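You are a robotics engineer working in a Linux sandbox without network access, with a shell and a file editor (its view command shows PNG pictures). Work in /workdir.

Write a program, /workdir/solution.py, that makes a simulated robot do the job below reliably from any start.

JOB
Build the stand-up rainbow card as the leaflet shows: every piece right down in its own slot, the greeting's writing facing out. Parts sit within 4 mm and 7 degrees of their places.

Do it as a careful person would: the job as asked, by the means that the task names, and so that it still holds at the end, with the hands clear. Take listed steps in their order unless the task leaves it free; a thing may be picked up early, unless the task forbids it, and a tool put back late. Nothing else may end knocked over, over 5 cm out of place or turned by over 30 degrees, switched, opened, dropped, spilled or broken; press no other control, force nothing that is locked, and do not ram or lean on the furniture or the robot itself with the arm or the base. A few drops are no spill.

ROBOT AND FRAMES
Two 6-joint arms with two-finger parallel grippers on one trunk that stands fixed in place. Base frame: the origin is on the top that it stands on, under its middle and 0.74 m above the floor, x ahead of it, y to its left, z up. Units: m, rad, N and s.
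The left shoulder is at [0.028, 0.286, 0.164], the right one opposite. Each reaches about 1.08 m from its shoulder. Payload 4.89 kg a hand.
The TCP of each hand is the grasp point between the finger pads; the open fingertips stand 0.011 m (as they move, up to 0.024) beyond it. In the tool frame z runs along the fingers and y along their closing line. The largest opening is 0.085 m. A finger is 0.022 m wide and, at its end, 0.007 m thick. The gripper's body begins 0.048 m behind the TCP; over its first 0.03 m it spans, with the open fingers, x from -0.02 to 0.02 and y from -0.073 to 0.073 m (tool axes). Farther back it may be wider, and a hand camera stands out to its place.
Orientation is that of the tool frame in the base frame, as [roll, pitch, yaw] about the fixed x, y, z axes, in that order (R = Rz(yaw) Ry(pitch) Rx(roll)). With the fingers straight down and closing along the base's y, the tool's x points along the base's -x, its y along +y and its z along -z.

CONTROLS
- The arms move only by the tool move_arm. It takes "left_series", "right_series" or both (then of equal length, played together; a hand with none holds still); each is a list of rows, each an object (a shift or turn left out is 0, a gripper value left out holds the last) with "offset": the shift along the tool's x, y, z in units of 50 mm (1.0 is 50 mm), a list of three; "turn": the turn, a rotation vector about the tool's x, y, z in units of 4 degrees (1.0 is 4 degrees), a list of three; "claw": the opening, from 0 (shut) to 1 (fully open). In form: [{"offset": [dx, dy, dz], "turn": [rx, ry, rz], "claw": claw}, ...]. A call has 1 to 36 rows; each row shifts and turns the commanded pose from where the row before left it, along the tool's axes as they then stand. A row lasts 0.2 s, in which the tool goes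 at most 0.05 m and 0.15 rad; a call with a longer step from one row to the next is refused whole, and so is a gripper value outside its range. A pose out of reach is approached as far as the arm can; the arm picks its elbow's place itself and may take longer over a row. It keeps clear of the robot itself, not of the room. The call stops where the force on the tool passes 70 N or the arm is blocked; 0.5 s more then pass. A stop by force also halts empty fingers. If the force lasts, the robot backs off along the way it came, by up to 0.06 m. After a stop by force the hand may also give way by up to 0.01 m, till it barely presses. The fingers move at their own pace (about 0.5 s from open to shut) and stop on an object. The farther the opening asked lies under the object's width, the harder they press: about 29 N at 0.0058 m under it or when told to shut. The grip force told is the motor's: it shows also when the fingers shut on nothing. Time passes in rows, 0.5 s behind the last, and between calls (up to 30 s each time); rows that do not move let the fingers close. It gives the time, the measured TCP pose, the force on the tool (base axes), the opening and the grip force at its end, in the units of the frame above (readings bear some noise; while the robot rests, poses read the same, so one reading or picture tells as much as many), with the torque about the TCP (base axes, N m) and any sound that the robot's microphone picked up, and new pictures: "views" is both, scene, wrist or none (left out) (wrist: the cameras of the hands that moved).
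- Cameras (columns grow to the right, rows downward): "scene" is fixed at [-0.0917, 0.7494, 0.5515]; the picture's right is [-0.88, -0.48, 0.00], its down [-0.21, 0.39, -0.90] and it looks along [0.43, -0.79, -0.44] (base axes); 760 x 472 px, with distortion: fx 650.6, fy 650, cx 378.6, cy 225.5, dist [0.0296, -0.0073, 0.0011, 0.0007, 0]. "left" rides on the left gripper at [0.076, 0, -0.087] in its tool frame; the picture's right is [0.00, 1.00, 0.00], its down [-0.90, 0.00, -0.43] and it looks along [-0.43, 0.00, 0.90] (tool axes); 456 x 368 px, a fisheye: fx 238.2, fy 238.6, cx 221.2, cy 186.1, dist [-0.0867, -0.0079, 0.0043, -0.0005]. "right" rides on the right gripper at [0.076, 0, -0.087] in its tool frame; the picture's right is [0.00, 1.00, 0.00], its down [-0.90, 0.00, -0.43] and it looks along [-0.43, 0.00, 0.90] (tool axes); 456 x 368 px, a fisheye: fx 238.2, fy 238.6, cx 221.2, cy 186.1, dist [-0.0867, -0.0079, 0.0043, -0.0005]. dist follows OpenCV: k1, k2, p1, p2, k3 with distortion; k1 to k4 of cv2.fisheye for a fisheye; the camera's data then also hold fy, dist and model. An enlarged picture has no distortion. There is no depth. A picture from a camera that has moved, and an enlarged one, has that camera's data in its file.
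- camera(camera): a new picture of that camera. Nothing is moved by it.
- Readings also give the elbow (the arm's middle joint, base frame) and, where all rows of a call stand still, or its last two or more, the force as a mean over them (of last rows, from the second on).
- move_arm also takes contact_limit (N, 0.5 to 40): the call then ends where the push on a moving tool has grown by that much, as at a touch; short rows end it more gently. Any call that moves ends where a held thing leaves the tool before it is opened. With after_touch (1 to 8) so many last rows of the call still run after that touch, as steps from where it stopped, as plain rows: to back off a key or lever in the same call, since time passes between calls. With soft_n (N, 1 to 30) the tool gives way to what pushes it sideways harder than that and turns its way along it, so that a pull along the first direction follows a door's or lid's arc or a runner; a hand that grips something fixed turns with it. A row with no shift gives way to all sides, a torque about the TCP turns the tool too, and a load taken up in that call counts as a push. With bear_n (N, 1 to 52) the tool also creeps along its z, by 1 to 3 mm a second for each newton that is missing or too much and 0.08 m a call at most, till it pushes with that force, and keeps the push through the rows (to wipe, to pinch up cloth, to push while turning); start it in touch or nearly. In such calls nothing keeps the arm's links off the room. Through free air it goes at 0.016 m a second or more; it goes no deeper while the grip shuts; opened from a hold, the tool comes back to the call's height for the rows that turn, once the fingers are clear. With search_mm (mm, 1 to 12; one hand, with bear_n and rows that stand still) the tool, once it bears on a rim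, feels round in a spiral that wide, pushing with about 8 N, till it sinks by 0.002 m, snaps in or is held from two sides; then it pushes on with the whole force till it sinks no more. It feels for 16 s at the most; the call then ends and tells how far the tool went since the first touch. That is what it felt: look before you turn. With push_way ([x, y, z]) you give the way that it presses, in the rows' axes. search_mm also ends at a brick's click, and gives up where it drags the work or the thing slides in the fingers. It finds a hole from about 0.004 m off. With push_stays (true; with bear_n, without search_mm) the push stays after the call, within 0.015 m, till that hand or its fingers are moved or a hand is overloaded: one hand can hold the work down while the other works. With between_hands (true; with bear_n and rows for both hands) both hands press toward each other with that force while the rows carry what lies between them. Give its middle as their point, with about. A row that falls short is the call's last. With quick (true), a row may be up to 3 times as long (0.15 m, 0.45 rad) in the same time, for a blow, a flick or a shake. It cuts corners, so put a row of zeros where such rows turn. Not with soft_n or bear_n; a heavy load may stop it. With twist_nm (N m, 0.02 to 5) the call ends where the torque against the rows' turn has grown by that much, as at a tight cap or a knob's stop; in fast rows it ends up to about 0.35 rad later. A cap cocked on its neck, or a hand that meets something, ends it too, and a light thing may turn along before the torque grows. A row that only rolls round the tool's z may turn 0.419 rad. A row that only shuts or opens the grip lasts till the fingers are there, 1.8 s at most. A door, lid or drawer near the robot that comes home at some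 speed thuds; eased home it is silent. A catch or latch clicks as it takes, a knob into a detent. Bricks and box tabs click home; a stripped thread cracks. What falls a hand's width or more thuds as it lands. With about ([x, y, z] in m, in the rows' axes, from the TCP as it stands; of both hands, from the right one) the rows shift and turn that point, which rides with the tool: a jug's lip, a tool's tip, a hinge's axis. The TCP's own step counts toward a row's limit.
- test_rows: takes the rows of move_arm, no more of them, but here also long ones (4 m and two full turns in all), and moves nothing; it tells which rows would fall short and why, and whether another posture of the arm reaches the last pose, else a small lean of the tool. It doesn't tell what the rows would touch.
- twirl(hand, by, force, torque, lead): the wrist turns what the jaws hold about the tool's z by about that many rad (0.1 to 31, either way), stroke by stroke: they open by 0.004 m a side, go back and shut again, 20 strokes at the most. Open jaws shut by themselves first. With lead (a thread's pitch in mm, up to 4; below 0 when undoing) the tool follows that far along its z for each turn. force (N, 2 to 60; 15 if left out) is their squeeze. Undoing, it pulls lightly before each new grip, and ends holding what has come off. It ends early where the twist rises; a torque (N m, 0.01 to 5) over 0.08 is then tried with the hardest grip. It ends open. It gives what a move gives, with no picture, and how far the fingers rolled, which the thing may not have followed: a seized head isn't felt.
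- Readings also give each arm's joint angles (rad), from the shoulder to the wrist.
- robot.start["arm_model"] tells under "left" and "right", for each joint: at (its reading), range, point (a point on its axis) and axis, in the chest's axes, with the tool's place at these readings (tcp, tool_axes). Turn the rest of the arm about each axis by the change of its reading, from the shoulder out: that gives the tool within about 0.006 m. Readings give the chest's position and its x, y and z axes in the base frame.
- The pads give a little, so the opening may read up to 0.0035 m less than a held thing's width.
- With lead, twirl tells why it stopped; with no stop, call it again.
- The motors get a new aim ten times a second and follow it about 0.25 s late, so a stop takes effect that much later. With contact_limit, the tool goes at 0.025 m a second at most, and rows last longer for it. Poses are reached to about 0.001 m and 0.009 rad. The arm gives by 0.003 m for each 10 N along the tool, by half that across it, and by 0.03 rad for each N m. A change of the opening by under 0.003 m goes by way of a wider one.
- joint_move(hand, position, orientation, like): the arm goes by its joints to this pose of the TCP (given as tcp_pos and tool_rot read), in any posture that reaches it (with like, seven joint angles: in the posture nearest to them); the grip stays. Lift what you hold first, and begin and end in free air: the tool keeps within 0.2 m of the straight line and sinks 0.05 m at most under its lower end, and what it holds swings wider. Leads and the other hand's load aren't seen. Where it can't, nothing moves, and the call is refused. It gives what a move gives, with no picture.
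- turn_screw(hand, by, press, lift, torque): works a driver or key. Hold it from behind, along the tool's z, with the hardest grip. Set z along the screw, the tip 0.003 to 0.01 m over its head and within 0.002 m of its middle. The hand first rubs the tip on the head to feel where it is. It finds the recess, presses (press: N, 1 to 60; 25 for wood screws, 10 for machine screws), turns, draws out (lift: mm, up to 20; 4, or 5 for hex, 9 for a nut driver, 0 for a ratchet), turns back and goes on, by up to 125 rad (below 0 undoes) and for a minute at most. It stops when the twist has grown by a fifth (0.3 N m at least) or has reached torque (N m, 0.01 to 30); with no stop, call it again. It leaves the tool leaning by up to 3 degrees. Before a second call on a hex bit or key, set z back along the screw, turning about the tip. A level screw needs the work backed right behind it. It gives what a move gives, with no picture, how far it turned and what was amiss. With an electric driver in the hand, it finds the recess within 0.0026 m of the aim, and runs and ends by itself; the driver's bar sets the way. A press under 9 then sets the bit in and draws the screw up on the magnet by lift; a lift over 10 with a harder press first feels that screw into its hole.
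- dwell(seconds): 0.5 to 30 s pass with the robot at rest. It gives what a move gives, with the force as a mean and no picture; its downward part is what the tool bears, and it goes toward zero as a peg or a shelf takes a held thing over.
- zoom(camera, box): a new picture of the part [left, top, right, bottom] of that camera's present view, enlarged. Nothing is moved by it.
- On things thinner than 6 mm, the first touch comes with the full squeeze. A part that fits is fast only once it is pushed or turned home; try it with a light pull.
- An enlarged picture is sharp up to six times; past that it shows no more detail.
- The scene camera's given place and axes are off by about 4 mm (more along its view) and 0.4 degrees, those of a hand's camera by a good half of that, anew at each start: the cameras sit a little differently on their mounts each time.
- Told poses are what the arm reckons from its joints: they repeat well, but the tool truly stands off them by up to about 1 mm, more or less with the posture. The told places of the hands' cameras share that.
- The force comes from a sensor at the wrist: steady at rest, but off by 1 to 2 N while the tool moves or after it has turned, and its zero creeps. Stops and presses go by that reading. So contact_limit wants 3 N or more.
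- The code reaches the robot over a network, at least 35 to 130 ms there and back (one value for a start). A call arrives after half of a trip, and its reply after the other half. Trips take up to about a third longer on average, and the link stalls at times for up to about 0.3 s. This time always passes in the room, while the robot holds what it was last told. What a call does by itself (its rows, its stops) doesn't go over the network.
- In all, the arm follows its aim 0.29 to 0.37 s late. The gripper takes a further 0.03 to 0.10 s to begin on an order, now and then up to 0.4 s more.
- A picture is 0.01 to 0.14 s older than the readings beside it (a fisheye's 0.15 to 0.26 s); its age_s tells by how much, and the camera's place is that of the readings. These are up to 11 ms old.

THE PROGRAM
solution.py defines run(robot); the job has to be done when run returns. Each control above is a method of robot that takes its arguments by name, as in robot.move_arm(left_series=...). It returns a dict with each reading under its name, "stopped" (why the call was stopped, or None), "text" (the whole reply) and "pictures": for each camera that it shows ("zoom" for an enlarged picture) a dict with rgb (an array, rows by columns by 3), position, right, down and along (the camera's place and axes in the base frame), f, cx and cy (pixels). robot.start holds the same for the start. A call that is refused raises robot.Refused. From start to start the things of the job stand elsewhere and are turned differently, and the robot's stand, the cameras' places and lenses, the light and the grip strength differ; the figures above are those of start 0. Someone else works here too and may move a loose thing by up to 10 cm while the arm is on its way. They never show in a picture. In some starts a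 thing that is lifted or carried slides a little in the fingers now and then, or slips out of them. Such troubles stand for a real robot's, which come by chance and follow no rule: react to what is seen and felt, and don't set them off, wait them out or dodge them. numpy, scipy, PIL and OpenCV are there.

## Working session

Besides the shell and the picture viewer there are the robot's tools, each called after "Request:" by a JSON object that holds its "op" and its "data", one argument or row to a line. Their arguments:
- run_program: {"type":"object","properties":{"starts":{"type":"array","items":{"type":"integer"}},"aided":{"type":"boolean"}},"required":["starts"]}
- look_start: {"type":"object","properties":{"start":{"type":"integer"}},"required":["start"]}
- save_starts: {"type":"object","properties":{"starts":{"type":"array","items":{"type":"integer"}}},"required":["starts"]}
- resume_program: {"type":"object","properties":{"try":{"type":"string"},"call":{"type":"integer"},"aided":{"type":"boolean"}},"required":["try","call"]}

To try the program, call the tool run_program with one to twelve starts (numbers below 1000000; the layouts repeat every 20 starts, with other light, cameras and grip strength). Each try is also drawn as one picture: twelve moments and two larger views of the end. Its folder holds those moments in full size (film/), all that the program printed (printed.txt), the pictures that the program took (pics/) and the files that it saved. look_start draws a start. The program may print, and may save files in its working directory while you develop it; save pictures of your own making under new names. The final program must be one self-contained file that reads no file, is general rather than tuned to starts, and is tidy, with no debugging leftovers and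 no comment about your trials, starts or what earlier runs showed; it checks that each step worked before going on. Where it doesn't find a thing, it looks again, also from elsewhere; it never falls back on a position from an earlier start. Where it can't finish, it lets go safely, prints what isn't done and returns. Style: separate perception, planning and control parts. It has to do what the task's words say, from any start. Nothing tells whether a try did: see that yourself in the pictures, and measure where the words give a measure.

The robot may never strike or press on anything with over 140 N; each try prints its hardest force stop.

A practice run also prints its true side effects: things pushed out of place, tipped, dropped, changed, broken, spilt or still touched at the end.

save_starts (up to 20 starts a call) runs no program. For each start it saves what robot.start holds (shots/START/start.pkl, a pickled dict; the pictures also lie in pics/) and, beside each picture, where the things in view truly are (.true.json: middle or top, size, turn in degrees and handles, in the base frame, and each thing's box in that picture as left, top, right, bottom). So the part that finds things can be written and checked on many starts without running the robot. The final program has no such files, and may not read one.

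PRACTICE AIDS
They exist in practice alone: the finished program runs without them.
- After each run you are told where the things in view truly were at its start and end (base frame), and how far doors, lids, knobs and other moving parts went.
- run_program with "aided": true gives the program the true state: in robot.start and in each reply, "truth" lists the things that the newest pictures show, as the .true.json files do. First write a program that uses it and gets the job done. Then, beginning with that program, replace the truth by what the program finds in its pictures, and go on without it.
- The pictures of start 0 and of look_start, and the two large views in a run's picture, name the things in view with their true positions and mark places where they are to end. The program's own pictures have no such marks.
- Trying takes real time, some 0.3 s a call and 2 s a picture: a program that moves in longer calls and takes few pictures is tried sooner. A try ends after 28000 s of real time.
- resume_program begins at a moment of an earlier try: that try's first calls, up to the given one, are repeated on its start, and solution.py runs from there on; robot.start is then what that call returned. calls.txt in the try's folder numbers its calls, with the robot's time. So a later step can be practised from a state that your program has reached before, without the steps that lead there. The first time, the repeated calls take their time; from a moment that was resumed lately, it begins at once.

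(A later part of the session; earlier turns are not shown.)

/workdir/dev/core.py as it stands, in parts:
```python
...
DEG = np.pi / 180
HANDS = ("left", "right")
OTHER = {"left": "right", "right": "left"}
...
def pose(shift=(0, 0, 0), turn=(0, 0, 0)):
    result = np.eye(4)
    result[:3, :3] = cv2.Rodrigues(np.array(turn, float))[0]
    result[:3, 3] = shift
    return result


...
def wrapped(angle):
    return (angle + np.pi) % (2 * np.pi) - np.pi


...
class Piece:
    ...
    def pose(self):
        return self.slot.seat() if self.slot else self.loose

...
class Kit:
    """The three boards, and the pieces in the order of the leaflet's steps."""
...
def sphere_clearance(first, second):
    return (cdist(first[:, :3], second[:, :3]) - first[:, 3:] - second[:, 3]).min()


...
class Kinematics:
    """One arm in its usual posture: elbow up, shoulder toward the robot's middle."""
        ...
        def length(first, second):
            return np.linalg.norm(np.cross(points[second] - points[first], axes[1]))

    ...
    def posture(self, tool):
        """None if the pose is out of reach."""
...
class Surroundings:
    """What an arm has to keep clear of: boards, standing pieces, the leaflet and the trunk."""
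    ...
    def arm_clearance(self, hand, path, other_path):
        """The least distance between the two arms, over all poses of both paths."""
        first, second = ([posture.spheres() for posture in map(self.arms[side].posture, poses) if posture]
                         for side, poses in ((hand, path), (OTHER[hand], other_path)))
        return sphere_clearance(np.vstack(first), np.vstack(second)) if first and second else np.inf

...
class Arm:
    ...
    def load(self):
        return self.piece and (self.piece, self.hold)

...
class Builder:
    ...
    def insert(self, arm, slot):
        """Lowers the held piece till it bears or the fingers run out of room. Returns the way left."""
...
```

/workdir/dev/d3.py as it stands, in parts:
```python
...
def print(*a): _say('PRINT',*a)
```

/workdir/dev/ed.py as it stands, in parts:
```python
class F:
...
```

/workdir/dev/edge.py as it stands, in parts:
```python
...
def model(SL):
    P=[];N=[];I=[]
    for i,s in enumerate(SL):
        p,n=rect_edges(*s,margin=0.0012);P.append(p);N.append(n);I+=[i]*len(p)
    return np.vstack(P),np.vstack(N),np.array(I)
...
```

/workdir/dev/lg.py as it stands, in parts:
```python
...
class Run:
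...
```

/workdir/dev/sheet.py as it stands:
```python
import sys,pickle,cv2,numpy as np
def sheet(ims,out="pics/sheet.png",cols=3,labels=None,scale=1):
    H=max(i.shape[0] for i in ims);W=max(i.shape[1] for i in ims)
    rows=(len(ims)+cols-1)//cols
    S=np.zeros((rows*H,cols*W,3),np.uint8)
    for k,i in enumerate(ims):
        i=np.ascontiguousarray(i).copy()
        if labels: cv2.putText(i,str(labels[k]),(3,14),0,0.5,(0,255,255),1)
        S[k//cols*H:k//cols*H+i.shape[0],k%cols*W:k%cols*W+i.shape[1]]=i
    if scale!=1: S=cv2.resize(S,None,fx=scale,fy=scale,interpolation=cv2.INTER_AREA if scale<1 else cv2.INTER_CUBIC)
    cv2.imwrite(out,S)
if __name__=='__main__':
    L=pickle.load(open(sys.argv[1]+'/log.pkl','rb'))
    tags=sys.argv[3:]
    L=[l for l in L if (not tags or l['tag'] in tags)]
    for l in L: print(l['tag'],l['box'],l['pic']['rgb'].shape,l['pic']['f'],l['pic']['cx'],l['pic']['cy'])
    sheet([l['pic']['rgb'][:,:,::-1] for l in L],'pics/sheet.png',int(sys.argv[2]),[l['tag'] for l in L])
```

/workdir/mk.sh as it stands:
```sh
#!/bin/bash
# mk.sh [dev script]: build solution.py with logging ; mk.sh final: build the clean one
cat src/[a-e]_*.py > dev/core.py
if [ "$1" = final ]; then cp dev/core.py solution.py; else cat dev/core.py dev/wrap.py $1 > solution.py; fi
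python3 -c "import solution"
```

```bash
cd /workdir && cat dev/lg.py && cat dev/wrap.py && cat dev/sh.sh && cat dev/ev.sh && ls runs/022* 
```

```text
import glob,json,pickle,sys,os
from core import *
import core
from sheet import sheet
np.set_printoptions(suppress=True,linewidth=220,precision=2)
class Run:
    def __init__(s,name):
        a,_,b=str(name).partition(":");s.dir=glob.glob(f"runs/{int(a):03d}_start{b or chr(42)}")[0]
        s.log=pickle.load(open(s.dir+'/log.pkl','rb'))
        s.calls={l[1]:l for l in s.log if l[0]=='call'}
        files=sorted((f for f in glob.glob(s.dir+'/pics/*.png') if not os.path.basename(f).startswith('000')),key=lambda f:int(os.path.basename(f).split('_')[0]))
        ns=[n for n,l in s.calls.items() if l[2] in('zoom','camera')]
        s.files=dict(zip(ns[::-1],files[::-1]))
    def pic(s,n):
        p=json.load(open(s.files[n][:-4]+'.json'));p['rgb']=cv2.imread(s.files[n])[:,:,::-1];return p
    def view(s,rec):
        v=View(s.pic(rec[1]),rec[2],rec[3],rec[4],rec[5]);v.call=rec[1];v.held=rec[6] if len(rec)>6 else [];return v
    def fn(s,name): return [l for l in s.log if l[0]=='fn' and l[2]==name]
    def kit(s,rec):
        k=Kit()
        for p,w in zip(k.pieces,rec[1]): p.slot=w and getattr(p,w)
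        for b,f in zip(k.boards,rec[2]): b.pose=f
        return k
def bgr(view,scale=1,gamma=1):
    im=(255*(np.clip(view.rgb[:,:,::-1],0,255)/255)**(1/gamma)).astype(np.uint8)
    return np.ascontiguousarray(cv2.resize(im,None,fx=scale,fy=scale,interpolation=cv2.INTER_CUBIC))
def dots(im,view,pts,col=(255,0,255),scale=1):
    for u,v in (view.project(pts)+.5)*scale-.5:
        if 0<=u<im.shape[1]-1 and 0<=v<im.shape[0]-1: im[int(round(v)),int(round(u))]=col
def draw_board(im,view,board,frame,pieces=(),scale=1):
    dots(im,view,apply(frame,board_edges(board,apply(inv(frame),view.eye))[0]),(255,0,255),scale)
    for p in pieces:
        if p.slot and p.slot.board is board:
            for y in (-1.5e-3,1.5e-3): dots(im,view,apply(frame@pose((p.slot.x,p.slot.y+y,-SLOT_DEPTH)),p.rim(2e-3)[0]),(255,255,0),scale)
def topview(view,frame,half=(.125,.135),res=.0005,step=10,z=0):
    xs=np.arange(-half[0],half[0],res);ys=np.arange(half[1],-half[1],-res)
    X,Y=np.meshgrid(xs,ys);im=np.nan_to_num(sample(view.rgb,view.project(apply(frame,np.dstack([X,Y,0*X+z])))))
    im=np.ascontiguousarray(np.clip(im,0,255).astype(np.uint8)[:,:,::-1]);ov=im.copy()
    if step:
        for v in np.arange(-300,300,step):
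            i=int(round((v/1e3-xs[0])/res));j=int(round((ys[0]-v/1e3)/res))
            cv2.line(ov,(i,0),(i,2000),(255,255,0),1);cv2.line(ov,(0,j),(2000,j),(255,255,0),1)
        im=cv2.addWeighted(im,.85,ov,.15,0)
        for v in np.arange(-300,300,step*2):
            i=int(round((v/1e3-xs[0])/res));j=int(round((ys[0]-v/1e3)/res))
            cv2.putText(im,str(v),(i,10),0,.35,(0,255,255));cv2.putText(im,str(v),(0,j),0,.35,(0,255,255))
    return im


# ---------------- development logging (not part of the final program)
import pickle as _pk, traceback as _tb, time as _tm
_LOG=[];_TXT=[];_S={'n':0,'t':0,'depth':0}
np.set_printoptions(suppress=True,linewidth=220,precision=2)
def _say(*a): _TXT.append(f"[{_S['n']} {_S['t']}] "+' '.join(str(x) for x in a))
class _Robot:
    def __init__(s,r): s._r=r; s.start=r.start; s.Refused=r.Refused
    def __getattr__(s,name):
        f=getattr(s._r,name)
        def call(**k):
            _S['n']+=1
            t0=_tm.time();s0=_S['t'];r=f(**k);_S.setdefault('real',[]).append((name,r.get('time_s',s0)-s0,_tm.time()-t0))
            _S['t']=r.get('time_s',_S['t'])
            for p in r['pictures'].values(): p['call']=_S['n']
            _LOG.append(('call',_S['n'],name,k,{a:b for a,b in r.items() if a not in('pictures',)}))
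            if name=='move_arm':
                h='left' if 'left_series' in k else 'right'
                snd=[l for l in r['text'].split('\n') if 'sound' in l or 'heard' in l or 'short' in l]
                _say('   move',h[0],len(k[h+'_series']),k.get('contact_limit',''),np.array(r[h+'_tcp_pos'])*1e3,'F',r.get(h+'_mean force',r[h+'_force']),'gap',r[h+'_finger_gap'],r[h+'_finger_force'],(r['stopped'] or '').replace('the force on the tool changed by as much as was asked; the commanded pose now lies on the row\'s line, as far along as the tool got','TOUCH'),*snd)
            if name=='test_rows' and 'fall short' in r['text']: _say('   TEST',r['text'][:200])
            return r
        return call
def _fmt(v):
    if isinstance(v,np.ndarray) and v.shape==(4,4): return str(twist(v)*1e3)
    if isinstance(v,(Piece,Board)): return v.name
    if isinstance(v,Slot): return v.board.name
    if isinstance(v,Arm): return v.hand
    if isinstance(v,Grip): return f'Grip({v.hand} x{v.on_piece[0,3]*1e3:.0f} side{np.sign(v.on_piece[0,0])} lean{-np.degrees(np.arcsin(v.on_piece[2,0])):.0f} w{v.width*1e3:.0f})'
    if isinstance(v,(float,np.floating)): return f'{v:.4f}'
    if isinstance(v,tuple): return '('+', '.join(_fmt(x) for x in v)+')'
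    if isinstance(v,(list,View,Builder,Kit)) or callable(v): return ''
    return str(v)
def _strip(v):
    if isinstance(v,View): return ('view',v.call,v.pose,v.white_,v.tool,v.gap,v.held)
    if isinstance(v,Board): return ('board',v.name,v.pose)
    if isinstance(v,Piece): return ('piece',v.name,v.last_known)
    if isinstance(v,list) and v and isinstance(v[0],Piece): return ('pieces',[None if p.slot is None else 'home' if p.slot is p.home else 'goal' for p in v],[b.pose for b in _S['b'].kit.boards])
    if isinstance(v,Kit): return _strip(v.pieces)
    if isinstance(v,list) and v and isinstance(v[0],View): return [_strip(x) for x in v]
    if hasattr(v,'__dataclass_fields__'): return dict(v.__dict__)
    return v
def _trace(owner,name,keep=False,enter=False):
    f=getattr(owner,name,None) if owner else globals().get(name)
    if f is None: return
    def g(*a,**k):
        if enter: _say('>',name,*[_fmt(x) for x in a])
        rec=[_strip(x) for x in a] if keep else None
        t0=_tm.process_time()
        try: r=f(*a,**k)
        except Trouble as e:
            _say('!',name,repr(e)); raise
        if keep: _LOG.append(('fn',_S['n'],name,rec,k,_strip(r)))
        if name=='fit_edge_on': _say('  edge_on',twist(inv(a[2])@r)*1e3); return r
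        if name=='fit_fingers': _say('  fingers',twist(inv(a[1])@r)*1e3); return r
        if name=='fit_face_on': _say('  face_on',twist(inv(a[3])@r[0])*1e3,r[1]); return r
        if not(enter and r is None): _say(' ',name,*[_fmt(x) for x in a if isinstance(x,(Piece,Board))],'->',_fmt(r),'cpu %.1f'%(_tm.process_time()-t0))
        return r
    setattr(owner,name,g) if owner else globals().__setitem__(name,g)
_vi=View.__init__
def _vinit(s,picture,frame,white,*a,**k):
    _vi(s,picture,frame,white,*a,**k); s.call=picture.get('call',0); s.white_=white
View.__init__=_vinit
_bi=Builder.__init__
def _binit(s,r): _bi(s,r); _S['b']=s
Builder.__init__=_binit
for _n in ('locate_board','solve_mount','fit_board','fit_edge_on','fit_face_on','ink_share','locate_loose','colour_patches'): _trace(None,_n,keep=True)
for _n in ('table_white','fit_fingers','overlap'): _trace(None,_n)
for _n in ('survey','calibrate','choose_grip','pick','place','align','insert','measure_hold','press_down','let_go','find_again','find_fallen','hand_over','lay_down','press_again','check_writing','withdraw'): _trace(Builder,_n,enter=_n not in('align','insert','choose_grip'))
_run=run
def run(robot):
    t0=_tm.time()
    try:
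        (globals().get('_dev') or _run)(_Robot(robot))
    except Exception:
        _say(_tb.format_exc()); print(_tb.format_exc()[-150:])
    finally:
        _say('real',round(_tm.time()-t0),{n:np.sum([(1,b,c) for a,b,c in _S.get('real',[]) if a==n],axis=0) for n in('move_arm','zoom','camera','test_rows')})
        open('trace.txt','w').write('\n'.join(_TXT)+'\n'); _pk.dump(_LOG,open('log.pkl','wb'))
#!/bin/bash
awk -v a=$2 -v b=$3 '{n=substr($1,2)+0} n>=a&&n<=b' runs/$1/trace.txt | grep -v -E "fit_board|> pick|! pick|fingers \[" | sed -E 's/ [0-9.]+\] +/] /; s/  +/ /g; s/ cpu.*//; s/hand would fall short: row [0-9, ]*//' | cut -c1-${4:-135}; echo
#!/bin/bash
# unusual events of runs
for d in "$@"; do echo "== $d"; grep -E "insert -> (-0.00[2-9]|0.00[2-9]|0.01|0.02|inf)|face_on|press_down.*->|align -> F|> find_again|^\[.*! |TEST|> (recover|hand_over|regrip|put_back)|heard|sound" runs/$d/trace.txt | sed -E 's/ cpu.*//; s/ [0-9.]+\]/]/; s/TEST (.).*\(row [0-9]+: ([^;]*);.*/T\1:\2/; s/the arm would meet the //; s/ at its end.*//; s/([0-9]\.[0-9]{4})[0-9]+/\1/; s/  */ /g' | cut -c1-110 | tr '\n' ';' ; echo; done
runs/022_start0:
calls.txt
film
film.png
log.pkl
pics
printed.txt
solution.py
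trace.txt

runs/022_start16:
calls.txt
film
film.png
log.pkl
pics
printed.txt
solution.py
trace.txt

runs/022_start2:
calls.txt
film
film.png
log.pkl
pics
printed.txt
solution.py
trace.txt

runs/022_start4:
calls.txt
film
film.png
log.pkl
pics
printed.txt
solution.py
trace.txt

runs/022_start7:
calls.txt
film
film.png
log.pkl
pics
printed.txt
solution.py
trace.txt

runs/022_start9:
calls.txt
film
film.png
log.pkl
pics
printed.txt
solution.py
trace.txt
```

```bash
cd /workdir && cat > dev/j1.py <<'E'
from lg import *
import pickle
st=pickle.load(open('shots/0/start.pkl','rb'))
for name,a,b in (('22:0',80,100),('22:9',628,645),('22:7',342,358)):
    r=Run(name); s=pickle.load(open(f"shots/{name.split(':')[1]}/start.pkl",'rb'))
    K={h:Kinematics(s['arm_model'][h],np.array(s['chest position'])) for h in HANDS}
    print(name)
    for n in range(a,b):
        c=r.calls[n]
        if c[2]!='move_arm': continue
        h='left' if 'left_series' in c[3] else 'right'
        rep=c[4]
        tool=pose(rep[h+'_tcp_pos'],Rotation.from_euler('xyz',rep[h+'_tool_rot']).as_rotvec())
        p=K[h].posture(tool)
        print(n,h,np.array(rep[h+'_joint angles']),'model roll %.2f'%p.roll if p else None,tool[:3,3],tool[:3,2],rep['stopped'] and rep['stopped'][:40])
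E
python3 dev/j1.py; dev/sh.sh 022_start0 85 97 200 | head -30
```

```text
22:0
80 left [ 1.16  0.51  0.    1.69  2.28  1.68 -0.69] model roll 0.71 [ 0.22 -0.21  0.07] [ 0.13 -0.03 -0.99] None
82 right [-0.08 -0.4   0.    1.67  1.05  0.73 -0.61] model roll -0.25 [ 0.36 -0.13  0.49] [-0.08  0.76 -0.65] None
84 right [ 0.26 -0.29  0.    1.63  1.34  1.56 -0.  ] model roll -0.00 [ 0.37 -0.2   0.42] [ 0.    0.01 -1.  ] None
86 left [ 0.26 -0.35  0.    2.02  2.06  0.79  0.94] model roll -1.16 [0.37 0.02 0.4 ] [ 0.08 -0.75 -0.66] None
88 right [-0.09 -0.4   0.    1.67  1.05  0.73  2.52] model roll 2.88 [ 0.36 -0.13  0.49] [-0.08  0.76 -0.65] None
90 left [ 0.26 -0.35  0.    2.02  2.06  0.79  0.94] model roll -1.16 [0.37 0.02 0.4 ] [ 0.08 -0.75 -0.66] None
92 right [ 0.16 -0.38  0.    1.91  1.59  0.7   2.9 ] model roll -3.07 [ 0.35 -0.05  0.42] [-0.08  0.76 -0.65] None
93 right [ 0.24 -0.34  0.    1.97  1.78  0.71  3.02] model roll -2.98 [ 0.35 -0.02  0.4 ] [-0.08  0.76 -0.65] None
94 right [ 0.24 -0.34  0.    1.96  1.78  0.73  3.04] model roll -2.96 [ 0.35 -0.02  0.4 ] [-0.08  0.75 -0.66] None
95 left [ 0.26 -0.36  0.    2.02  2.06  0.81  0.95] model roll -1.16 [0.37 0.03 0.4 ] [ 0.09 -0.74 -0.67] None
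96 left [-0.09 -0.5   0.    1.78  1.3   0.72  0.44] model roll -0.82 [0.36 0.13 0.49] [ 0.08 -0.75 -0.66] None
22:9
629 left [ 0.76  0.75  0.    1.21  1.8   1.26 -2.05] model roll 2.01 [ 0.44 -0.22  0.08] [-0.33 -0.11 -0.94] None
630 left [ 0.77  0.78  0.    1.25  1.86  1.25 -2.04] model roll 2.00 [ 0.43 -0.22  0.05] [-0.33 -0.12 -0.94] None
631 left [ 0.77  0.78  0.    1.26  1.88  1.25 -2.04] model roll 1.99 [ 0.42 -0.22  0.04] [-0.33 -0.12 -0.94] stopped in row 8 (left hand): the force 
632 left [ 0.77  0.78  0.    1.26  1.89  1.25 -2.04] model roll 1.99 [ 0.42 -0.23  0.05] [-0.33 -0.12 -0.94] None
633 left [ 0.77  0.76  0.    1.24  1.84  1.25 -2.04] model roll 1.99 [ 0.42 -0.22  0.07] [-0.33 -0.12 -0.94] None
635 right [-0.47 -0.43  0.    1.74  0.53  0.63  2.27] model roll 2.78 [ 0.36 -0.2   0.48] [-0.01  0.91 -0.42] None
637 left [ 0.13 -0.41  0.    2.02  1.73  0.8  -1.4 ] model roll 1.13 [0.36 0.08 0.38] [-0.01 -0.7  -0.71] None
639 right [-0.14 -0.49  0.    1.99  1.19  0.46  2.81] model roll -2.79 [ 0.36 -0.11  0.44] [-0.01  0.91 -0.42] None
640 right [-0.04 -0.48  0.    2.07  1.51  0.44  3.05] model roll -2.61 [ 0.36 -0.08  0.42] [-0.01  0.91 -0.42] None
641 right [-0.03 -0.47  0.    2.07  1.51  0.44  3.05] model roll -2.60 [ 0.36 -0.08  0.42] [-0.01  0.91 -0.42] None
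642 left [ 0.13 -0.41  0.    2.03  1.74  0.79 -1.4 ] model roll 1.13 [0.36 0.08 0.38] [-0.   -0.71 -0.71] None
643 left [-0.21 -0.46  0.    1.71  1.04  0.81 -1.87] model roll 1.53 [0.36 0.17 0.48] [-0.   -0.71 -0.71] None
22:7
342 left [ 0.79  0.1   0.    2.21  2.25  1.54 -2.82] model roll 2.81 [0.26 0.02 0.07] [-0.06  0.02 -1.  ] None
343 left [ 0.79  0.16  0.    2.24  2.34  1.54 -2.82] model roll 2.81 [0.25 0.02 0.05] [-0.06  0.02 -1.  ] None
344 left [ 0.79  0.17  0.    2.24  2.35  1.54 -2.82] model roll 2.81 [0.25 0.02 0.04] [-0.06  0.02 -1.  ] stopped in row 6 (left hand): the force 
345 left [ 0.79  0.17  0.    2.24  2.35  1.55 -2.82] model roll 2.81 [0.25 0.02 0.04] [-0.06  0.03 -1.  ] None
346 left [ 0.79  0.12  0.    2.22  2.28  1.55 -2.81] model roll 2.81 [0.25 0.02 0.07] [-0.06  0.03 -1.  ] None
348 right [-0.3  -0.4   0.    1.64  0.71  0.69  2.46] model roll 2.89 [ 0.36 -0.18  0.5 ] [-0.08  0.83 -0.55] None
350 left [ 0.29 -0.34  0.    1.94  1.88  1.04 -0.23] model roll 0.08 [0.37 0.06 0.38] [ 0.08 -0.55 -0.83] None
352 right [-0.01 -0.44  0.    1.9   1.3   0.59  2.91] model roll -2.91 [ 0.35 -0.09  0.44] [-0.08  0.83 -0.55] None
353 right [ 0.08 -0.42  0.    1.98  1.52  0.58  3.07] model roll -2.78 [ 0.35 -0.06  0.42] [-0.08  0.83 -0.55] None
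354 right [ 0.07 -0.42  0.    1.98  1.52  0.58  3.07] model roll -2.77 [ 0.35 -0.06  0.42] [-0.08  0.83 -0.55] None
355 left [ 0.3  -0.33  0.    1.94  1.88  1.05 -0.22] model roll 0.08 [0.37 0.06 0.38] [ 0.08 -0.54 -0.84] None
356 left [ 0.07 -0.43  0.    1.66  1.37  1.   -0.48] model roll 0.28 [0.36 0.13 0.49] [ 0.08 -0.54 -0.84] None
[86] move l 31 [372.1 23. 400.2] F [4.79, -9.44, 1.06] gap 0.0228 29.3 
[88] move r 33 [ 358.2 -129.3 492.3] F [1.09, -0.3, 1.12] gap 0.0312 0.0 
[90] move l 6 [372.1 23. 400.2] F [4.9, -9.84, 0.69] gap 0.0228 29.0 
[92] move r 5 [348.5 -49.9 424. ] F [1.67, 0.29, 1.61] gap 0.0312 0.2 
[93] move r 11 4 [346.9 -23.3 401.2] F [-0.05, 0.4, 0.03] gap 0.0312 0.1 
[94] move r 3 [348.4 -24.8 399.3] F [2.65, -3.18, -0.22] gap 0.0036 24.4 
[95] move l 3 [371. 25.2 404.2] F [4.3, -8.42, 3.3] gap 0.0369 0.2 
[96] move l 6 [360.6 128.3 491.7] F [4.07, -8.94, 0.8] gap 0.0369 0.0 
[96] > measure_hold right
[97] TEST right (row 3: joint 6 at its end (1 is at the shoulder); short by 0.004 m and 0.105 rad; another posture of the arm reaches the last pose)
[97] ! measure_hold Trouble('there is no free way')
[97] ! hand_over Trouble('there is no free way')
[97] PRINT The greeting banner: there is no free way.
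[97] > place right narrow rack
```

```bash
cd /workdir && cat > dev/j2.py <<'E'
from lg import *
import pickle
for name in ('22:0',):
    r=Run(name); s=pickle.load(open(f"shots/{name.split(':')[1]}/start.pkl",'rb'))
    K={h:Kinematics(s['arm_model'][h],np.array(s['chest position'])) for h in HANDS}
    for h in HANDS:
        m=s['arm_model'][h]; print(h,np.array(m['at']),np.array(m['range']).T); np.set_printoptions(precision=3); print(np.c_[m['point'],m['axis']]); print(m['tcp'],m['tool_axes']); print({k:v for k,v in K[h].__dict__.items() if k!='column'})
    seen=set()
    for n,c in r.calls.items():
        if c[2]!='move_arm': continue
        h='left' if 'left_series' in c[3] else 'right'
        rep=c[4]
        tool=pose(rep[h+'_tcp_pos'],Rotation.from_euler('xyz',rep[h+'_tool_rot']).as_rotvec())
        p=K[h].posture(tool); j=np.array(rep[h+'_joint angles'])
        key=(h,round(j[6]*2),round(j[5]*4))
        if key in seen or not p: continue
        seen.add(key)
        print(n,h,j,'model roll %.2f'%p.roll,tool[:3,2])
E
python3 dev/j2.py | head -60
```

```text
left [0.23 0.07 0.   1.51 1.58 1.57 0.24] [[-2.97 -1.66  0.    0.03 -1.15 -2.97 -3.05]
 [ 2.97  1.95  0.    2.86  4.76  2.97  3.05]]
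[[ 0.06   0.42   0.     0.     0.    -1.   ]
 [ 0.028  0.286  0.     0.232  0.973  0.   ]
 [ 0.028  0.286  0.     0.     0.     0.   ]
 [ 0.086  0.406  0.424  0.232  0.973  0.   ]
 [ 0.468  0.315  0.42  -0.232 -0.973  0.   ]
 [ 0.438  0.192  0.42   0.973 -0.232  0.   ]
 [ 0.535  0.169  0.32   0.    -0.     1.   ]]
[0.5353, 0.1688, 0.1784] [[-1.0, -0.0008, 0.0], [-0.0008, 1.0, 0.0003], [0.0, 0.0003, -1.0]]
{'origin': array([0.06 , 0.42 , 0.164]), 'side': np.float64(1.0), 'offset': np.float64(0.13400286000000003), 'upper_arm': np.float64(0.42506496361841767), 'forearm': np.float64(0.3919442239191903), 'wrist': np.float64(0.14143810610452762), 'tool_length': np.float64(0.14200003521126325), 'bend_range': [0.03491, 2.86234], 'roll_limit': 2.97433}
right [-0.012  0.237  0.     1.399  1.636  1.57  -0.013] [[-2.967 -1.658  0.     0.035 -1.152 -2.967 -3.054]
 [ 2.967  1.955  0.     2.862  4.765  2.967  3.054]]
[[ 0.06  -0.42   0.     0.     0.     1.   ]
 [ 0.062 -0.282  0.     0.012  1.     0.   ]
 [ 0.062 -0.282  0.     0.     0.     0.   ]
 [ 0.16  -0.414  0.413  0.012  1.     0.   ]
 [ 0.551 -0.419  0.388 -0.012 -1.     0.   ]
 [ 0.552 -0.292  0.388 -1.     0.012 -0.   ]
 [ 0.652 -0.293  0.288  0.     0.    -1.   ]]
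[0.6526, -0.2931, 0.1457] [[-1.0, -0.0007, -0.0002], [-0.0007, 1.0, 0.0004], [0.0002, 0.0004, -1.0]]
{'origin': array([ 0.06 , -0.42 ,  0.164]), 'side': np.float64(-1.0), 'offset': np.float64(0.1339957), 'upper_arm': np.float64(0.4250484691594652), 'forearm': np.float64(0.3920495720870335), 'wrist': np.float64(0.14135127708720885), 'tool_length': np.float64(0.14210003518648404), 'bend_range': [0.03491, 2.86234], 'roll_limit': 2.97433}
1 left [ 0.185 -0.264  0.     1.609  1.344  1.571  0.185] model roll -0.19 [-0.002 -0.001 -1.   ]
2 right [ 0.185 -0.265  0.     1.613  1.347  1.571  0.185] model roll 0.18 [ 0.002  0.    -1.   ]
9 left [0.883 0.089 0.    1.756 1.843 1.574 2.047] model roll -2.05 [ 0.002  0.003 -1.   ]
17 left [ 0.942  0.134  0.     1.707  1.838  1.571 -2.08 ] model roll 2.08 [-0.002  0.001 -1.   ]
24 right [ 0.857 -0.073  0.     1.918  1.843  1.573 -2.039] model roll -2.04 [-0.001 -0.003 -1.   ]
32 right [ 0.784 -0.082  0.     1.92   1.836  1.569  2.073] model roll 2.07 [-0.002 -0.    -1.   ]
40 left [1.103 0.553 0.    1.164 1.719 1.569 2.78 ] model roll -2.78 [-0.001 -0.002 -1.   ]
53 left [1.117 0.482 0.    1.758 2.375 1.717 2.379] model roll -2.35 [ 0.191 -0.057 -0.98 ]
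67 right [ 0.038 -0.599  0.     2.232  1.637  1.564 -0.407] model roll -0.41 [ 0.002  0.007 -1.   ]
70 right [ 0.628 -0.843  0.     2.3    1.457  1.571  2.274] model roll 2.27 [ 0. -0. -1.]
76 left [ 1.171  0.48   0.     1.682  2.244  1.679 -0.681] model roll 0.70 [ 0.131 -0.032 -0.991]
82 right [-0.084 -0.398  0.     1.67   1.054  0.728 -0.611] model roll -0.25 [-0.081  0.756 -0.65 ]
86 left [ 0.26  -0.346  0.     2.023  2.065  0.794  0.937] model roll -1.16 [ 0.081 -0.747 -0.66 ]
88 right [-0.086 -0.396  0.     1.669  1.047  0.726  2.522] model roll 2.88 [-0.083  0.758 -0.646]
92 right [ 0.164 -0.377  0.     1.909  1.593  0.705  2.901] model roll -3.07 [-0.085  0.758 -0.647]
96 left [-0.086 -0.503  0.     1.784  1.302  0.716  0.44 ] model roll -0.82 [ 0.079 -0.75  -0.656]
```

```bash
cd /workdir && cat > dev/j3.py <<'E'
from lg import *
import pickle
np.set_printoptions(precision=3)
for name in sys.argv[1:]:
    r=Run(name); s=pickle.load(open(f"shots/{int(name.split(':')[1])%20}/start.pkl",'rb'))
    K={h:Kinematics(s['arm_model'][h],np.array(s['chest position'])) for h in HANDS}
    E=[];J=[]
    for n,c in r.calls.items():
        if c[2]!='move_arm': continue
        h='left' if 'left_series' in c[3] else 'right'
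        rep=c[4]
        tool=pose(rep[h+'_tcp_pos'],Rotation.from_euler('xyz',rep[h+'_tool_rot']).as_rotvec())
        p=K[h].posture(tool); j=np.array(rep[h+'_joint angles'])
        J.append(j)
        if not p: print('none',n,j); continue
        E.append(np.r_[p.lower[0,:3]-rep[h+'_elbow'],wrapped(-K[h].side*p.roll-j[6])])
    E=np.array(E);print(name,E.mean(0),E.std(0),np.abs(E).max(0),'\n',np.min(J,0),np.max(J,0))
E
python3 dev/j3.py 22:0 20:15 20:9 20:17 | head -40; grep -n "wrist\b" src_020/c_plan.py | head; ls; ls dev | head -80
```

```text
22:0 [-0.04  -0.002 -0.018  0.012] [0.034 0.013 0.009 0.062] [0.138 0.08  0.084 0.376] 
 [-0.18  -0.843  0.     0.85   0.801  0.705 -2.169] [1.171 0.703 0.    2.517 2.998 1.717 3.039]
20:15 [ 0.001  0.006 -0.001  0.019] [0.033 0.033 0.034 0.077] [0.13  0.098 0.131 0.611] 
 [-2.962 -0.737  0.     0.234  0.578  0.452 -2.929] [1.332 1.176 0.    2.576 2.525 2.145 2.382]
20:9 [ 0.038 -0.013 -0.009  0.016] [0.049 0.027 0.019 0.064] [0.175 0.076 0.072 0.214] 
 [-0.178 -0.567  0.     0.745  0.799  0.908 -2.08 ] [1.068 0.876 0.    2.602 2.978 2.061 2.698]
20:17 [ 0.033 -0.002 -0.002  0.019] [0.057 0.042 0.013 0.085] [0.262 0.137 0.053 0.61 ] 
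 [-2.962 -0.648  0.     0.777  0.801  0.45  -2.602] [1.255 0.86  0.    2.758 2.677 2.026 2.819]
88:        self.upper_arm, self.forearm, self.wrist = length(1, 3), length(3, 4), length(5, 6)
108:        knee = centre - self.wrist * forward
131:        """Poses on an arc about the shoulder, turning the way that the wrist can; None if none."""
221:        """A free pose, fingers down and wrist at this angle, with the point near that tool offset."""
dev
mk.sh
pics
runs
shots
show_truth.py
solution.py
src
src_018
src_020
start0
basic.py
core.py
d1.py
d2.py
d3.py
ed.py
edge.py
ev.sh
ev2.sh
fb.py
geo.py
j1.py
j2.py
j3.py
le.py
lg.py
lo.py
lw.py
mv.py
plan_test.py
sh.sh
sheet.py
t1.py
t2.py
t3.py
t4.py
t5.py
t6.py
t7.py
t8.py
t9.py
t_ink.py
tr.py
tr2.py
u1.py
u10.py
u11.py
u12.py
u2.py
u3.py
u4.py
u5.py
u6.py
u7.py
u8.py
u9.py
why.py
wrap.py
```

```bash
cd /workdir && for n in 003 005 007 009 010 011 012 013 014 015 016 017 018 019; do f=$(ls -d runs/${n}_* | head -1)/solution.py; echo "$n: $(grep -h -E 'self.wrist *=|self.wrist =|self.wrist.*= length|tool_length =|bend_range\[0\]|< bend <' $f | tr -s ' ' | tr '\n' '|' | cut -c1-330)"; done; cat dev/plan_test.py
```

```text
003: 
005: 
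007: 
009:  self.upper_arm, self.forearm, self.wrist = length(1, 3), length(3, 4), length(5, 6)| self.tool_length = np.linalg.norm(model["tcp"] + chest - points[6])| if not self.bend_range[0] + 0.25 < bend < self.bend_range[1] - 0.03:|
010:  self.upper_arm, self.forearm, self.wrist = length(1, 3), length(3, 4), length(5, 6)| self.tool_length = np.linalg.norm(model["tcp"] + chest - points[6])| if not self.bend_range[0] + 0.25 < bend < self.bend_range[1] - 0.03:|
011:  self.upper_arm, self.forearm, self.wrist = length(1, 3), length(3, 4), length(5, 6)| self.tool_length = np.linalg.norm(model["tcp"] + chest - points[6])| if not self.bend_range[0] + 0.25 < bend < self.bend_range[1] - 0.03:|
012:  self.upper_arm, self.forearm, self.wrist = length(1, 3), length(3, 4), length(5, 6)| self.tool_length = np.linalg.norm(model["tcp"] + chest - points[6])| if not self.bend_range[0] + 0.25 < bend < self.bend_range[1] - 0.03:|
013:  self.upper_arm, self.forearm, self.wrist = length(1, 3), length(3, 4), length(5, 6)| self.tool_length = np.linalg.norm(model["tcp"] + chest - points[6])| if not self.bend_range[0] + 0.25 < bend < self.bend_range[1] - 0.03:|
014:  self.upper_arm, self.forearm, self.wrist = length(1, 3), length(3, 4), length(5, 6)| self.tool_length = np.linalg.norm(model["tcp"] + chest - points[6])| if not self.bend_range[0] + 0.25 < bend < self.bend_range[1] - 0.03:|
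015:  self.upper_arm, self.forearm, self.wrist = length(1, 3), length(3, 4), length(5, 6)| self.tool_length = np.linalg.norm(model["tcp"] + chest - points[6])| if not self.bend_range[0] + 0.25 < bend < self.bend_range[1] - 0.03:|
016: 
017: 
018:  self.upper_arm, self.forearm, self.wrist = length(1, 3), length(3, 4), length(5, 6)| self.tool_length = np.linalg.norm(model["tcp"] + chest - points[6])| if not self.bend_range[0] + 0.25 < bend < self.bend_range[1] - 0.03:|
019:  self.upper_arm, self.forearm, self.wrist = length(1, 3), length(3, 4), length(5, 6)| self.tool_length = np.linalg.norm(model["tcp"] + chest - points[6])| if not self.bend_range[0] + 0.92 < bend < self.bend_range[1] - 0.03:|
import sys,json,glob,pickle,time
from core import *
import core
np.set_printoptions(suppress=True,linewidth=200,precision=3)
def truth(s):
    T={}
    for f in glob.glob(f'shots/{s}/pics/*.true.json'):
        for t in json.load(open(f))['things']: T[t['name']]=t
    def P(n,dy=0): t=T[n];return pose(t['centre'][:2]+[.019],(0,0,t['yaw']*DEG))@pose((0,dy,0))
    return [P('slotted card base'),P('yellow rainbow arch'),P('greeting banner',.084)]
class R:
    def __init__(s,k): s.start=pickle.load(open(f'shots/{k}/start.pkl','rb'))
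def follow(s,path,gap=None,**k):
    for r in rows_along(s.aim,list(path)):
        assert np.linalg.norm(r['offset'])<=1 and np.linalg.norm(r['turn'])*4*DEG<=.15,r
    s.aim=s.tool=path[-1];s.gap=gap or s.gap;R.rows+=len(path);return True
if __name__=='__main__':
  Arm.follow=follow;Arm.objection=lambda s,p:''
  for k in map(int,sys.argv[1:]):
    b=Builder(R(k));R.rows=0;t0=time.time()
    for bd,p in zip(b.kit.boards,truth(k)): bd.pose=p
    for h,a in b.arms.items():
        a.aim=a.tool=looking_down((.4,.22*b.models[h].side,.42));a.gap=PICK_GAP
    o=[]
    for p in b.kit.pieces:
        try:
            g,direct=b.choose_grip(p,[]);a=b.arms[g.hand]
            b.travel(a,p.slot.seat()@g.on_piece,gap=PICK_GAP,ignored=p);a.aim=raised(p.slot.seat()@g.on_piece,LIFT_OUT);p.slot=None;a.piece,a.hold=p,inv(g.on_piece);a.gap=.003
            b.travel(a,raised(p.goal.seat(),LIFT_OUT)@g.on_piece);a.aim=raised(p.goal.seat()@g.on_piece,.04);a.piece=None;b.last_hand=a.hand
            oa=b.arms[OTHER[a.hand]].aim
            o.append(f"{g.hand[0]}{'+' if g.on_piece[0,0]>0 else '-'}{-np.degrees(np.arcsin(g.on_piece[2,0]))+1e-6:.0f}"+('' if direct else 'RELAY')+('B' if oa[0,3]<0.1 else ''))
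        except Trouble as e: o.append('FAIL:'+p.name+':'+str(e)[:8]);a.piece=None
        p.slot=p.goal
    print(k,*o,R.rows,round(time.time()-t0),flush=True)
```

```bash
cd /workdir && cp -r src src_022 && ./mk.sh && (python3 dev/plan_test.py 0 1 2 3 4 5 6 7 8 9 > /tmp/old_a.txt & python3 dev/plan_test.py 10 11 12 13 14 15 16 17 18 19 > /tmp/old_b.txt; wait; cat /tmp/old_a.txt /tmp/old_b.txt); cat dev/ed.py
```

```text
0 l+0 r-4 l--4 r+0 r-0 l+0 l+0 l--33 l--40 r+0 r+0 r+0 r+3 l+0 712 9
1 l+0 l+-4 l--4 r+15B r+0 r+0 r-0 l+-33 l+-40 r+0 r+0 r+0 r+3 l+0 845 8
2 r+-15 r+-4 l+4 r+0 r+0 r-0 l+0 l--33 l--40 r+0 r+0 r+0 r+3 l+0 662 7
3 l+0 r+-4 l+4 r+0B r+0 r+0 r+0 l+-33 l+-40 r+0 r+0 r-0 r--3 l+0 893 8
4 l+0 l+-4 l--4 l+15 l+15 l+0 l-0 l--33 l--40 r-0 r-0 r-0 r--3 l+0 732 7
5 r+0 r+-4 l--4 r+0 r+0 r-0 l+0 l--33 l--40 r+0 r+0 r+0 r+3 l+0 714 8
6 r+0 r+-4 l--4 r+0 r+0 r-0 l-0 l--33 l--40 r+0 r+0 r+0 r+3 l-0 482 6
7 l+0 l+-4 r+31 l+0 l-0 l-0 l-0 l--33 l--40 r+0 r+0 r+0 r+3 l+0 628 8
8 l+0 l+-4 l-21 l+0 l+0 l+0 l-0 l+33 l--40B r+0 r+0 r+0 r+3 l+0 535 7
9 l+-25 l+-4 l--4 l+15 l+0 l+0 l+0 l--33 l--40 r+0 r+0 r+0 r+3 l+0 738 7
10 l+0 r+-4 l+-21 r+0 r+0 l+0 l-0 l-33 l-40 r+0 r+0 r+0 r+3 l+0 507 7
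11 l+0 r+-4 l--4 r+0 r+0 r+0 l+0 l+-40 l+-40 r+0 r+0 r+0 r+3 l+0 836 9
12 l+0 r+-4 l--4 r+0 r+0 r+0 l+0 r--33 l-40 r+0 r+0 r+0 r+3 l+0 820 8
13 r+0 r+-4 r+4 r+0 r-0 r+0 l-0 l--33 l--40 r+0 r+0 r+0 r+3 l-0 440 6
14 l+0 l+-4 l--4 l+15 l--15 l+0 l-0 l--33 l--40 r+0 r+0 r+0 r+3 l+0 629 7
15 r+0B r+-4B r+-21B r+15B r+15B r+15B l--40 l--33 l-40 r+0 r+0 r+0 r+3 l+0 491 5
16 l+0 r+-4 r+-21 r+0 r+0 l+0 l+0 l--33 l--40 r+0 r+0 r+0 r+3 l+0 679 8
17 l+0 r-4 l--4 r+0 r+0 l+0 l+0 l--33 l-40 r+0 r+0 r+0 r+3 l+0 791 9
18 r+0 r+-4 r+21 r+0 r+15 r+15 l-0 l--33 l--40 r+0 r+0 r+0 r+3 l-0 499 6
19 r+0 r-4 r--4 r-0 r-0 r-0 l-0 l-33 l-40 r-0 r-0 r-0 r--3 l+0 681 7
class F:
    def __init__(s,n):
        import glob; s.p=(glob.glob(f'/workdir/src/{n}_*.py') or [n])[0]; s.s=open(s.p).read()
    def rep(s,a,b):
        assert s.s.count(a)==1,(s.s.count(a),a); s.s=s.s.replace(a,b); return s
    def between(s,a,b,new):
        i=s.s.index(a); j=s.s.index(b,i) if b else len(s.s); s.s=s.s[:i]+new+s.s[j:]; return s
    def __enter__(s): return s
    def __exit__(s,t,*a):
        if t is None: open(s.p,'w').write(s.s)
```

```bash
cd /workdir && cat > /tmp/e.py <<'E'
import sys; sys.path.insert(0,'/workdir/dev')
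from ed import F
with F('c') as f:
    f.rep('''        self.upper_arm, self.forearm, self.wrist = length(1, 3), length(3, 4), length(5, 6)
        self.tool_length = np.linalg.norm(model["tcp"] + chest - points[6])
''','''        self.upper_arm, self.forearm = length(1, 3), length(3, 4)
        self.wrist, self.tool_length = np.abs(axes[5:] @ (model["tcp"] + chest - points[5]))
''')
    f.rep("self.bend_range[0] + 0.92 <","self.bend_range[0] + 0.25 <")
E
python3 /tmp/e.py && ./mk.sh && python3 dev/j3.py 22:0 20:15 20:9 20:17 22:4 | head -40;  (python3 dev/plan_test.py 0 1 2 3 4 5 6 7 8 9 > /tmp/new_a.txt & python3 dev/plan_test.py 10 11 12 13 14 15 16 17 18 19 > /tmp/new_b.txt; wait; cat /tmp/new_a.txt /tmp/new_b.txt)
```

```text
22:0 [-0.     0.005  0.    -0.001] [0.002 0.004 0.    0.001] [0.007 0.007 0.001 0.003] 
 [-0.18  -0.843  0.     0.85   0.801  0.705 -2.169] [1.171 0.703 0.    2.517 2.998 1.717 3.039]
none 257 [ 1.089  1.176  0.     0.234  0.578  1.323 -2.927]
none 258 [ 1.089  1.175  0.     0.234  0.578  1.323 -2.925]
none 268 [ 1.089  1.175  0.     0.236  0.578  1.323 -2.925]
none 277 [ 1.091  1.173  0.     0.239  0.579  1.323 -2.925]
20:15 [ 0.004 -0.001 -0.    -0.   ] [0.003 0.004 0.    0.001] [0.007 0.008 0.001 0.003] 
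 [-2.962 -0.737  0.     0.234  0.578  0.452 -2.929] [1.332 1.176 0.    2.576 2.525 2.145 2.382]
20:9 [ 0.003  0.002  0.    -0.   ] [0.002 0.005 0.    0.001] [0.006 0.008 0.001 0.003] 
 [-0.178 -0.567  0.     0.745  0.799  0.908 -2.08 ] [1.068 0.876 0.    2.602 2.978 2.061 2.698]
20:17 [ 0.004  0.     0.    -0.   ] [0.003 0.005 0.    0.001] [0.007 0.008 0.001 0.004] 
 [-2.962 -0.648  0.     0.777  0.801  0.45  -2.602] [1.255 0.86  0.    2.758 2.677 2.026 2.819]
22:4 [ 0.003  0.     0.    -0.   ] [0.003 0.005 0.    0.001] [0.007 0.008 0.001 0.004] 
 [-1.923 -1.07   0.     0.473  0.801  0.454 -2.698] [1.349 1.023 0.    2.541 2.669 2.08  2.855]
0 r+0 r-4 r--4 l+0 l-0 l+0 l+0 l--33 l--40 r+0 r+0 r+0 r+0 l+0 630 7
1 r+0 r+-4 r--4 r+15B r+0B r+0B l+0 l--33 l--40 r+0 r+0 r+0 r+0 l+0 787 10
2 r+0 r+-4 r+4 l+0 l+0 l-0 l+0 l--33 l--40 r+0 r+0 r+0 r+0 l+0 624 7
3 r+0 r+-4 r+4 r+0B r+0B l+0 l+0 l--33 l--40 r+0 r+0 r-0 r-0 l+0 798 8
4 r+-15 r+-4 l--4 l+0 l-0 l+0 l-0 l--33 l--40 r-0 r-0 r-0 r-0 l+0 691 7
5 r+0 r+-4 r--4 r+0 l+0 l-0 l+0 l--33 l--40 r+0 r+0 r+0 r+0 l+0 670 8
6 r+0 r+-4 r--4 r+0 l-0 l-0 l-0 l--33 l--40 r+0 r+0 r+0 r-0 l-0 466 6
7 r+0 r+-4 r+4 l+0 l-0 l-0 l-0 l--33 l--40 r+0 r+0 r+0 r+0 l+0 484 8
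8 r+0 r+-4 r--4 l+0 l+0 l+0 l-0 l+33 l--40 r+0 r+0 r+0 r+0 l+0 538 6
9 r+0 r+-4 r--4 l+0 l+0 l+0 l+0 l--33 l--40 r+0 r+0 r+0 r+0 l+0 734 7
10 r+0 r+-4 r+-21 l+0 l+0 l+0 l-0 l-33 l+-40 r+0 r+0 r+0 r+0 l+0 438 6
11 r+0 r+-4 r--4 l+0 l+0 l+0 l+0 l+-33 l+-40 r+0 r+0 r+0 r-0 l+0 767 8
12 r+0 r+-4 r--4 l+0 l+0 l+0 l+0 l-33 l-40 r+0 r+0 r+0 r-0 l+0 747 8
13 r+0 r+-4 r+4 l-0 l-0 l-0 l-0 l--33 l--40 r+0 r+0 r+0 r+0 l-0 400 5
14 r+-15 r+-4 r--4 l+0 l+0 l+0 l-0 l--33 l--40 r+0 r+0 r+0 r+0 l+0 615 7
15 r+0B r+-4B r+4B r+15B l+0 l+0 l-0 l-33 l-40 r+0 r+0 r+0 r+0 l+0 484 6
16 r+0 r+-4 r--4 l+0 l+0 l+0 l+0 l--33 l--40 r+0 r+0 r+0 r+0 l+0 699 8
17 r+0 r-4 r--4 l+0 l+0 l+0 l+0 l--33 l-40B r+0 r+0 r+0 r+0 l+0 764 9
18 r+0 r+-4 r--4 r+0 l-0 l+0 l-0 l--33 FAIL:red arch:there is r+0 r+0 r+0 r+0 l-0 528 8
19 r+0 r-4 r--4 r-0B l+0 l-0 l-0 l-33 l-40 r-0 r-0 r-0 r-0 l+0 712 7
```

```bash
cd /workdir && cat > dev/j4.py <<'E'
from lg import *
import pickle,re,collections
np.set_printoptions(precision=3)
D=[]
cnt=collections.Counter()
for d in sorted(glob.glob('runs/01[2-9]_*')+glob.glob('runs/02*')):
    name=d.split('/')[1].replace('_start',':')
    try: r=Run(name)
    except Exception as e: continue
    s=pickle.load(open(f"shots/{int(name.split(':')[1])%20}/start.pkl",'rb'))
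    K={h:Kinematics(s['arm_model'][h],np.array(s['chest position'])) for h in HANDS}
    tools={};seen=set()
    for n,c in r.calls.items():
        rep=c[4]
        if c[2]=='move_arm':
            for h in HANDS: tools[h]=pose(rep[h+'_tcp_pos'],Rotation.from_euler('xyz',rep[h+'_tool_rot']).as_rotvec())
        if c[2]=='test_rows' and tools:
            h='left' if 'left_series' in c[3] else 'right'
            t=tools[h];path=[]
            for row in c[3][h+'_series']:
                t=t@pose(np.array(row['offset'])*.05,np.array(row['turn'])*4*DEG);path.append(t)
            m=re.search(r'\(row (\d+): ([^;]*)',rep['text'])
            why=m and m.group(2); row=m and int(m.group(1))
            key=(why,tuple((path[row-1 if m else -1][:3,3]*100).round()),tuple((tools[OTHER[h]][:3,3]*100).round()))
            if key in seen: continue
            seen.add(key);cnt[why]+=1
            D.append((name,n,h,tools[h],path,tools[OTHER[h]],why,row))
print(cnt);pickle.dump(D,open('/tmp/tests.pkl','wb'))
E
python3 dev/j4.py
```

```text
Counter({None: 3098, 'joint 6 at its end (1 is at the shoulder)': 169, 'the arm would meet the other arm': 82, 'joint 3 at its end (1 is at the shoulder)': 24, 'joint 1 at its end (1 is at the shoulder)': 18, "the arm would meet the robot's body": 15})
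```

```bash
cd /workdir && cat > dev/j5.py <<'E'
from lg import *
import pickle,re,collections
np.set_printoptions(precision=0)
D=pickle.load(open('/tmp/tests.pkl','rb'))
s=pickle.load(open(f"shots/0/start.pkl",'rb'))
K={h:Kinematics(s['arm_model'][h],np.array(s['chest position'])) for h in HANDS}
k=Kit()
for b in k.boards: b.pose=pose((3,0,0))
room=Surroundings(k,K)
ok=[];bad=[];okb=[];badb=[]
def body(h,t):
    p=K[h].posture(t)
    if not p: return (np.inf,np.inf)
    links=np.vstack([p.upper[4:],p.lower]);robot=np.vstack([room.trunk,K[OTHER[h]].column])
    return sphere_clearance(links,robot),sphere_clearance(p.lower[-12:],p.upper)
for name,n,h,t0,path,other,why,row in D:
    if why is None:
        ok.append(room.arm_clearance(h,path,[other])); okb.append(np.min([body(h,t) for t in path[::3]],axis=0))
    elif 'other' in why: bad.append((room.arm_clearance(h,path[row-1:row],[other]),room.arm_clearance(h,path,[other])))
    elif 'body' in why: badb.append(body(h,path[row-1]))
    elif 'joint 6' not in why:
        p=K[h].posture(path[row-1]); print(name,n,h,why[:8],'none' if p is None else (path[row-1][:3,3]*1e3,path[row-1][:3,2]*100),end='; ')
print()
print(np.sort(ok)[:60]*1e3);print(np.sort(np.array(bad)[:,0])*1e3)
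print(np.sort(okb,axis=0)[:20].T*1e3);print(np.array(badb).T*1e3)
E
python3 dev/j5.py
```

```text
015:1 182 right joint 3  none; 015:1 185 right joint 3  none; 018:14 89 left joint 3  none; 018:14 90 left joint 3  none; 018:14 91 left joint 3  none; 018:14 92 left joint 3  none; 018:4 90 left joint 3  none; 018:4 91 left joint 3  none; 018:4 92 left joint 3  none; 018:4 93 left joint 3  none; 018:7 65 left joint 3  none; 018:7 105 left joint 3  none; 018:7 106 left joint 3  none; 018:7 107 left joint 3  none; 018:7 108 left joint 3  none; 018:8 94 left joint 3  none; 018:8 96 left joint 3  none; 018:8 406 left joint 3  none; 018:8 408 left joint 3  none; 019:1 115 left joint 1  (array([-272.,  611.,  421.]), array([  -0.,   -0., -100.])); 019:1 116 left joint 1  (array([-271.,  611.,  621.]), array([  -0.,   -0., -100.])); 020:15 255 right joint 3  none; 020:20 122 left joint 1  (array([-273.,  612.,  622.]), array([  -0.,   -0., -100.])); 020:20 125 left joint 1  (array([-273.,  612.,  622.]), array([  -0.,   -0., -100.])); 020:35 263 right joint 3  none; 020:35 270 right joint 3  none; 021:16 1484 right joint 1  (array([-272., -615.,  417.]), array([   0.,   -0., -100.])); 021:16 1485 right joint 1  (array([-273., -615.,  617.]), array([   0.,   -0., -100.])); 021:16 1488 right joint 1  (array([-272., -615.,  417.]), array([   0.,   -0., -100.])); 021:16 1489 right joint 1  (array([-273., -615.,  617.]), array([   0.,   -0., -100.])); 021:16 1494 right joint 1  (array([-272., -615.,  419.]), array([   0.,   -0., -100.])); 021:16 1495 right joint 1  (array([-272., -615.,  619.]), array([   0.,   -0., -100.])); 021:9 170 left joint 1  (array([-273.,  611.,  420.]), array([  -0.,    0., -100.])); 021:9 171 left joint 1  (array([-273.,  611.,  620.]), array([  -0.,    0.,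 -100.])); 021:9 174 left joint 1  (array([-273.,  611.,  420.]), array([  -0.,    0., -100.])); 021:9 175 left joint 1  (array([-273.,  611.,  620.]), array([  -0.,    0., -100.])); 021:9 290 left joint 1  (array([-273.,  615.,  619.]), array([  -0.,   -1., -100.])); 022:16 415 right joint 3  none; 022:16 418 right joint 3  none; 022:4 246 right joint 1  (array([-273., -613.,  419.]), array([  -0.,   -0., -100.])); 022:4 247 right joint 1  (array([-273., -612.,  619.]), array([  -0.,   -0., -100.])); 022:4 308 right joint 1  (array([-274., -610.,  622.]), array([  -0.,   -0., -100.])); 
[-15. -13.  -7.  -7.  -7.  -7.  -6.  -6.  -6.  -6.  -5.  -5.  -5.  -5.  -5.  -4.  -4.  -4.  -4.  -4.  -3.  -3.  -3.  -3.  -3.  -3.  -3.  -2.  -2.  -1.  -1.  -1.  -0.   0.   1.   1.   1.   1.   1.   1.   2.   2.   2.
   2.   2.   3.   3.   4.   4.   5.   6.   6.   6.   6.   7.   7.   7.   7.   7.   7.]
[-31. -29. -25. -23. -22. -20. -18. -17. -17. -17. -17. -17. -17. -16. -16. -15. -15. -15. -15. -14. -13. -12. -11. -10. -10. -10. -10. -10.  -9.  -9.  -9.  -8.  -7.  -5.  -5.  -4.  -4.  -4.  -3.  -2.  -1.  -1.   0.
   0.   0.   0.   1.   2.   6.   6.   7.   8.   8.   8.   8.   8.   9.   9.   9.  10.  10.  10.  10.  10.  10.  11.  11.  11.  11.  11.  13.  13.  13.  13.  13.  23.  32.  33.  41.  42.  44.  49.]
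[[10. 11. 22. 23. 24. 24. 26. 27. 29. 29. 30. 33. 35. 35. 37. 37. 39. 40. 41. 43.]
 [32. 53. 68. 76. 77. 79. 80. 86. 89. 94. 95. 95. 95. 96. 96. 96. 96. 97. 97. 98.]]
[[ -4. 126. -28.  -5. 125. -31.  -2.  -7. 155.  -2. 127. -26.  -1.  -7. 138.]
 [197. 114. 242. 200. 117. 245. 160. 225. 113. 197. 118. 243. 159. 225. 129.]]
```

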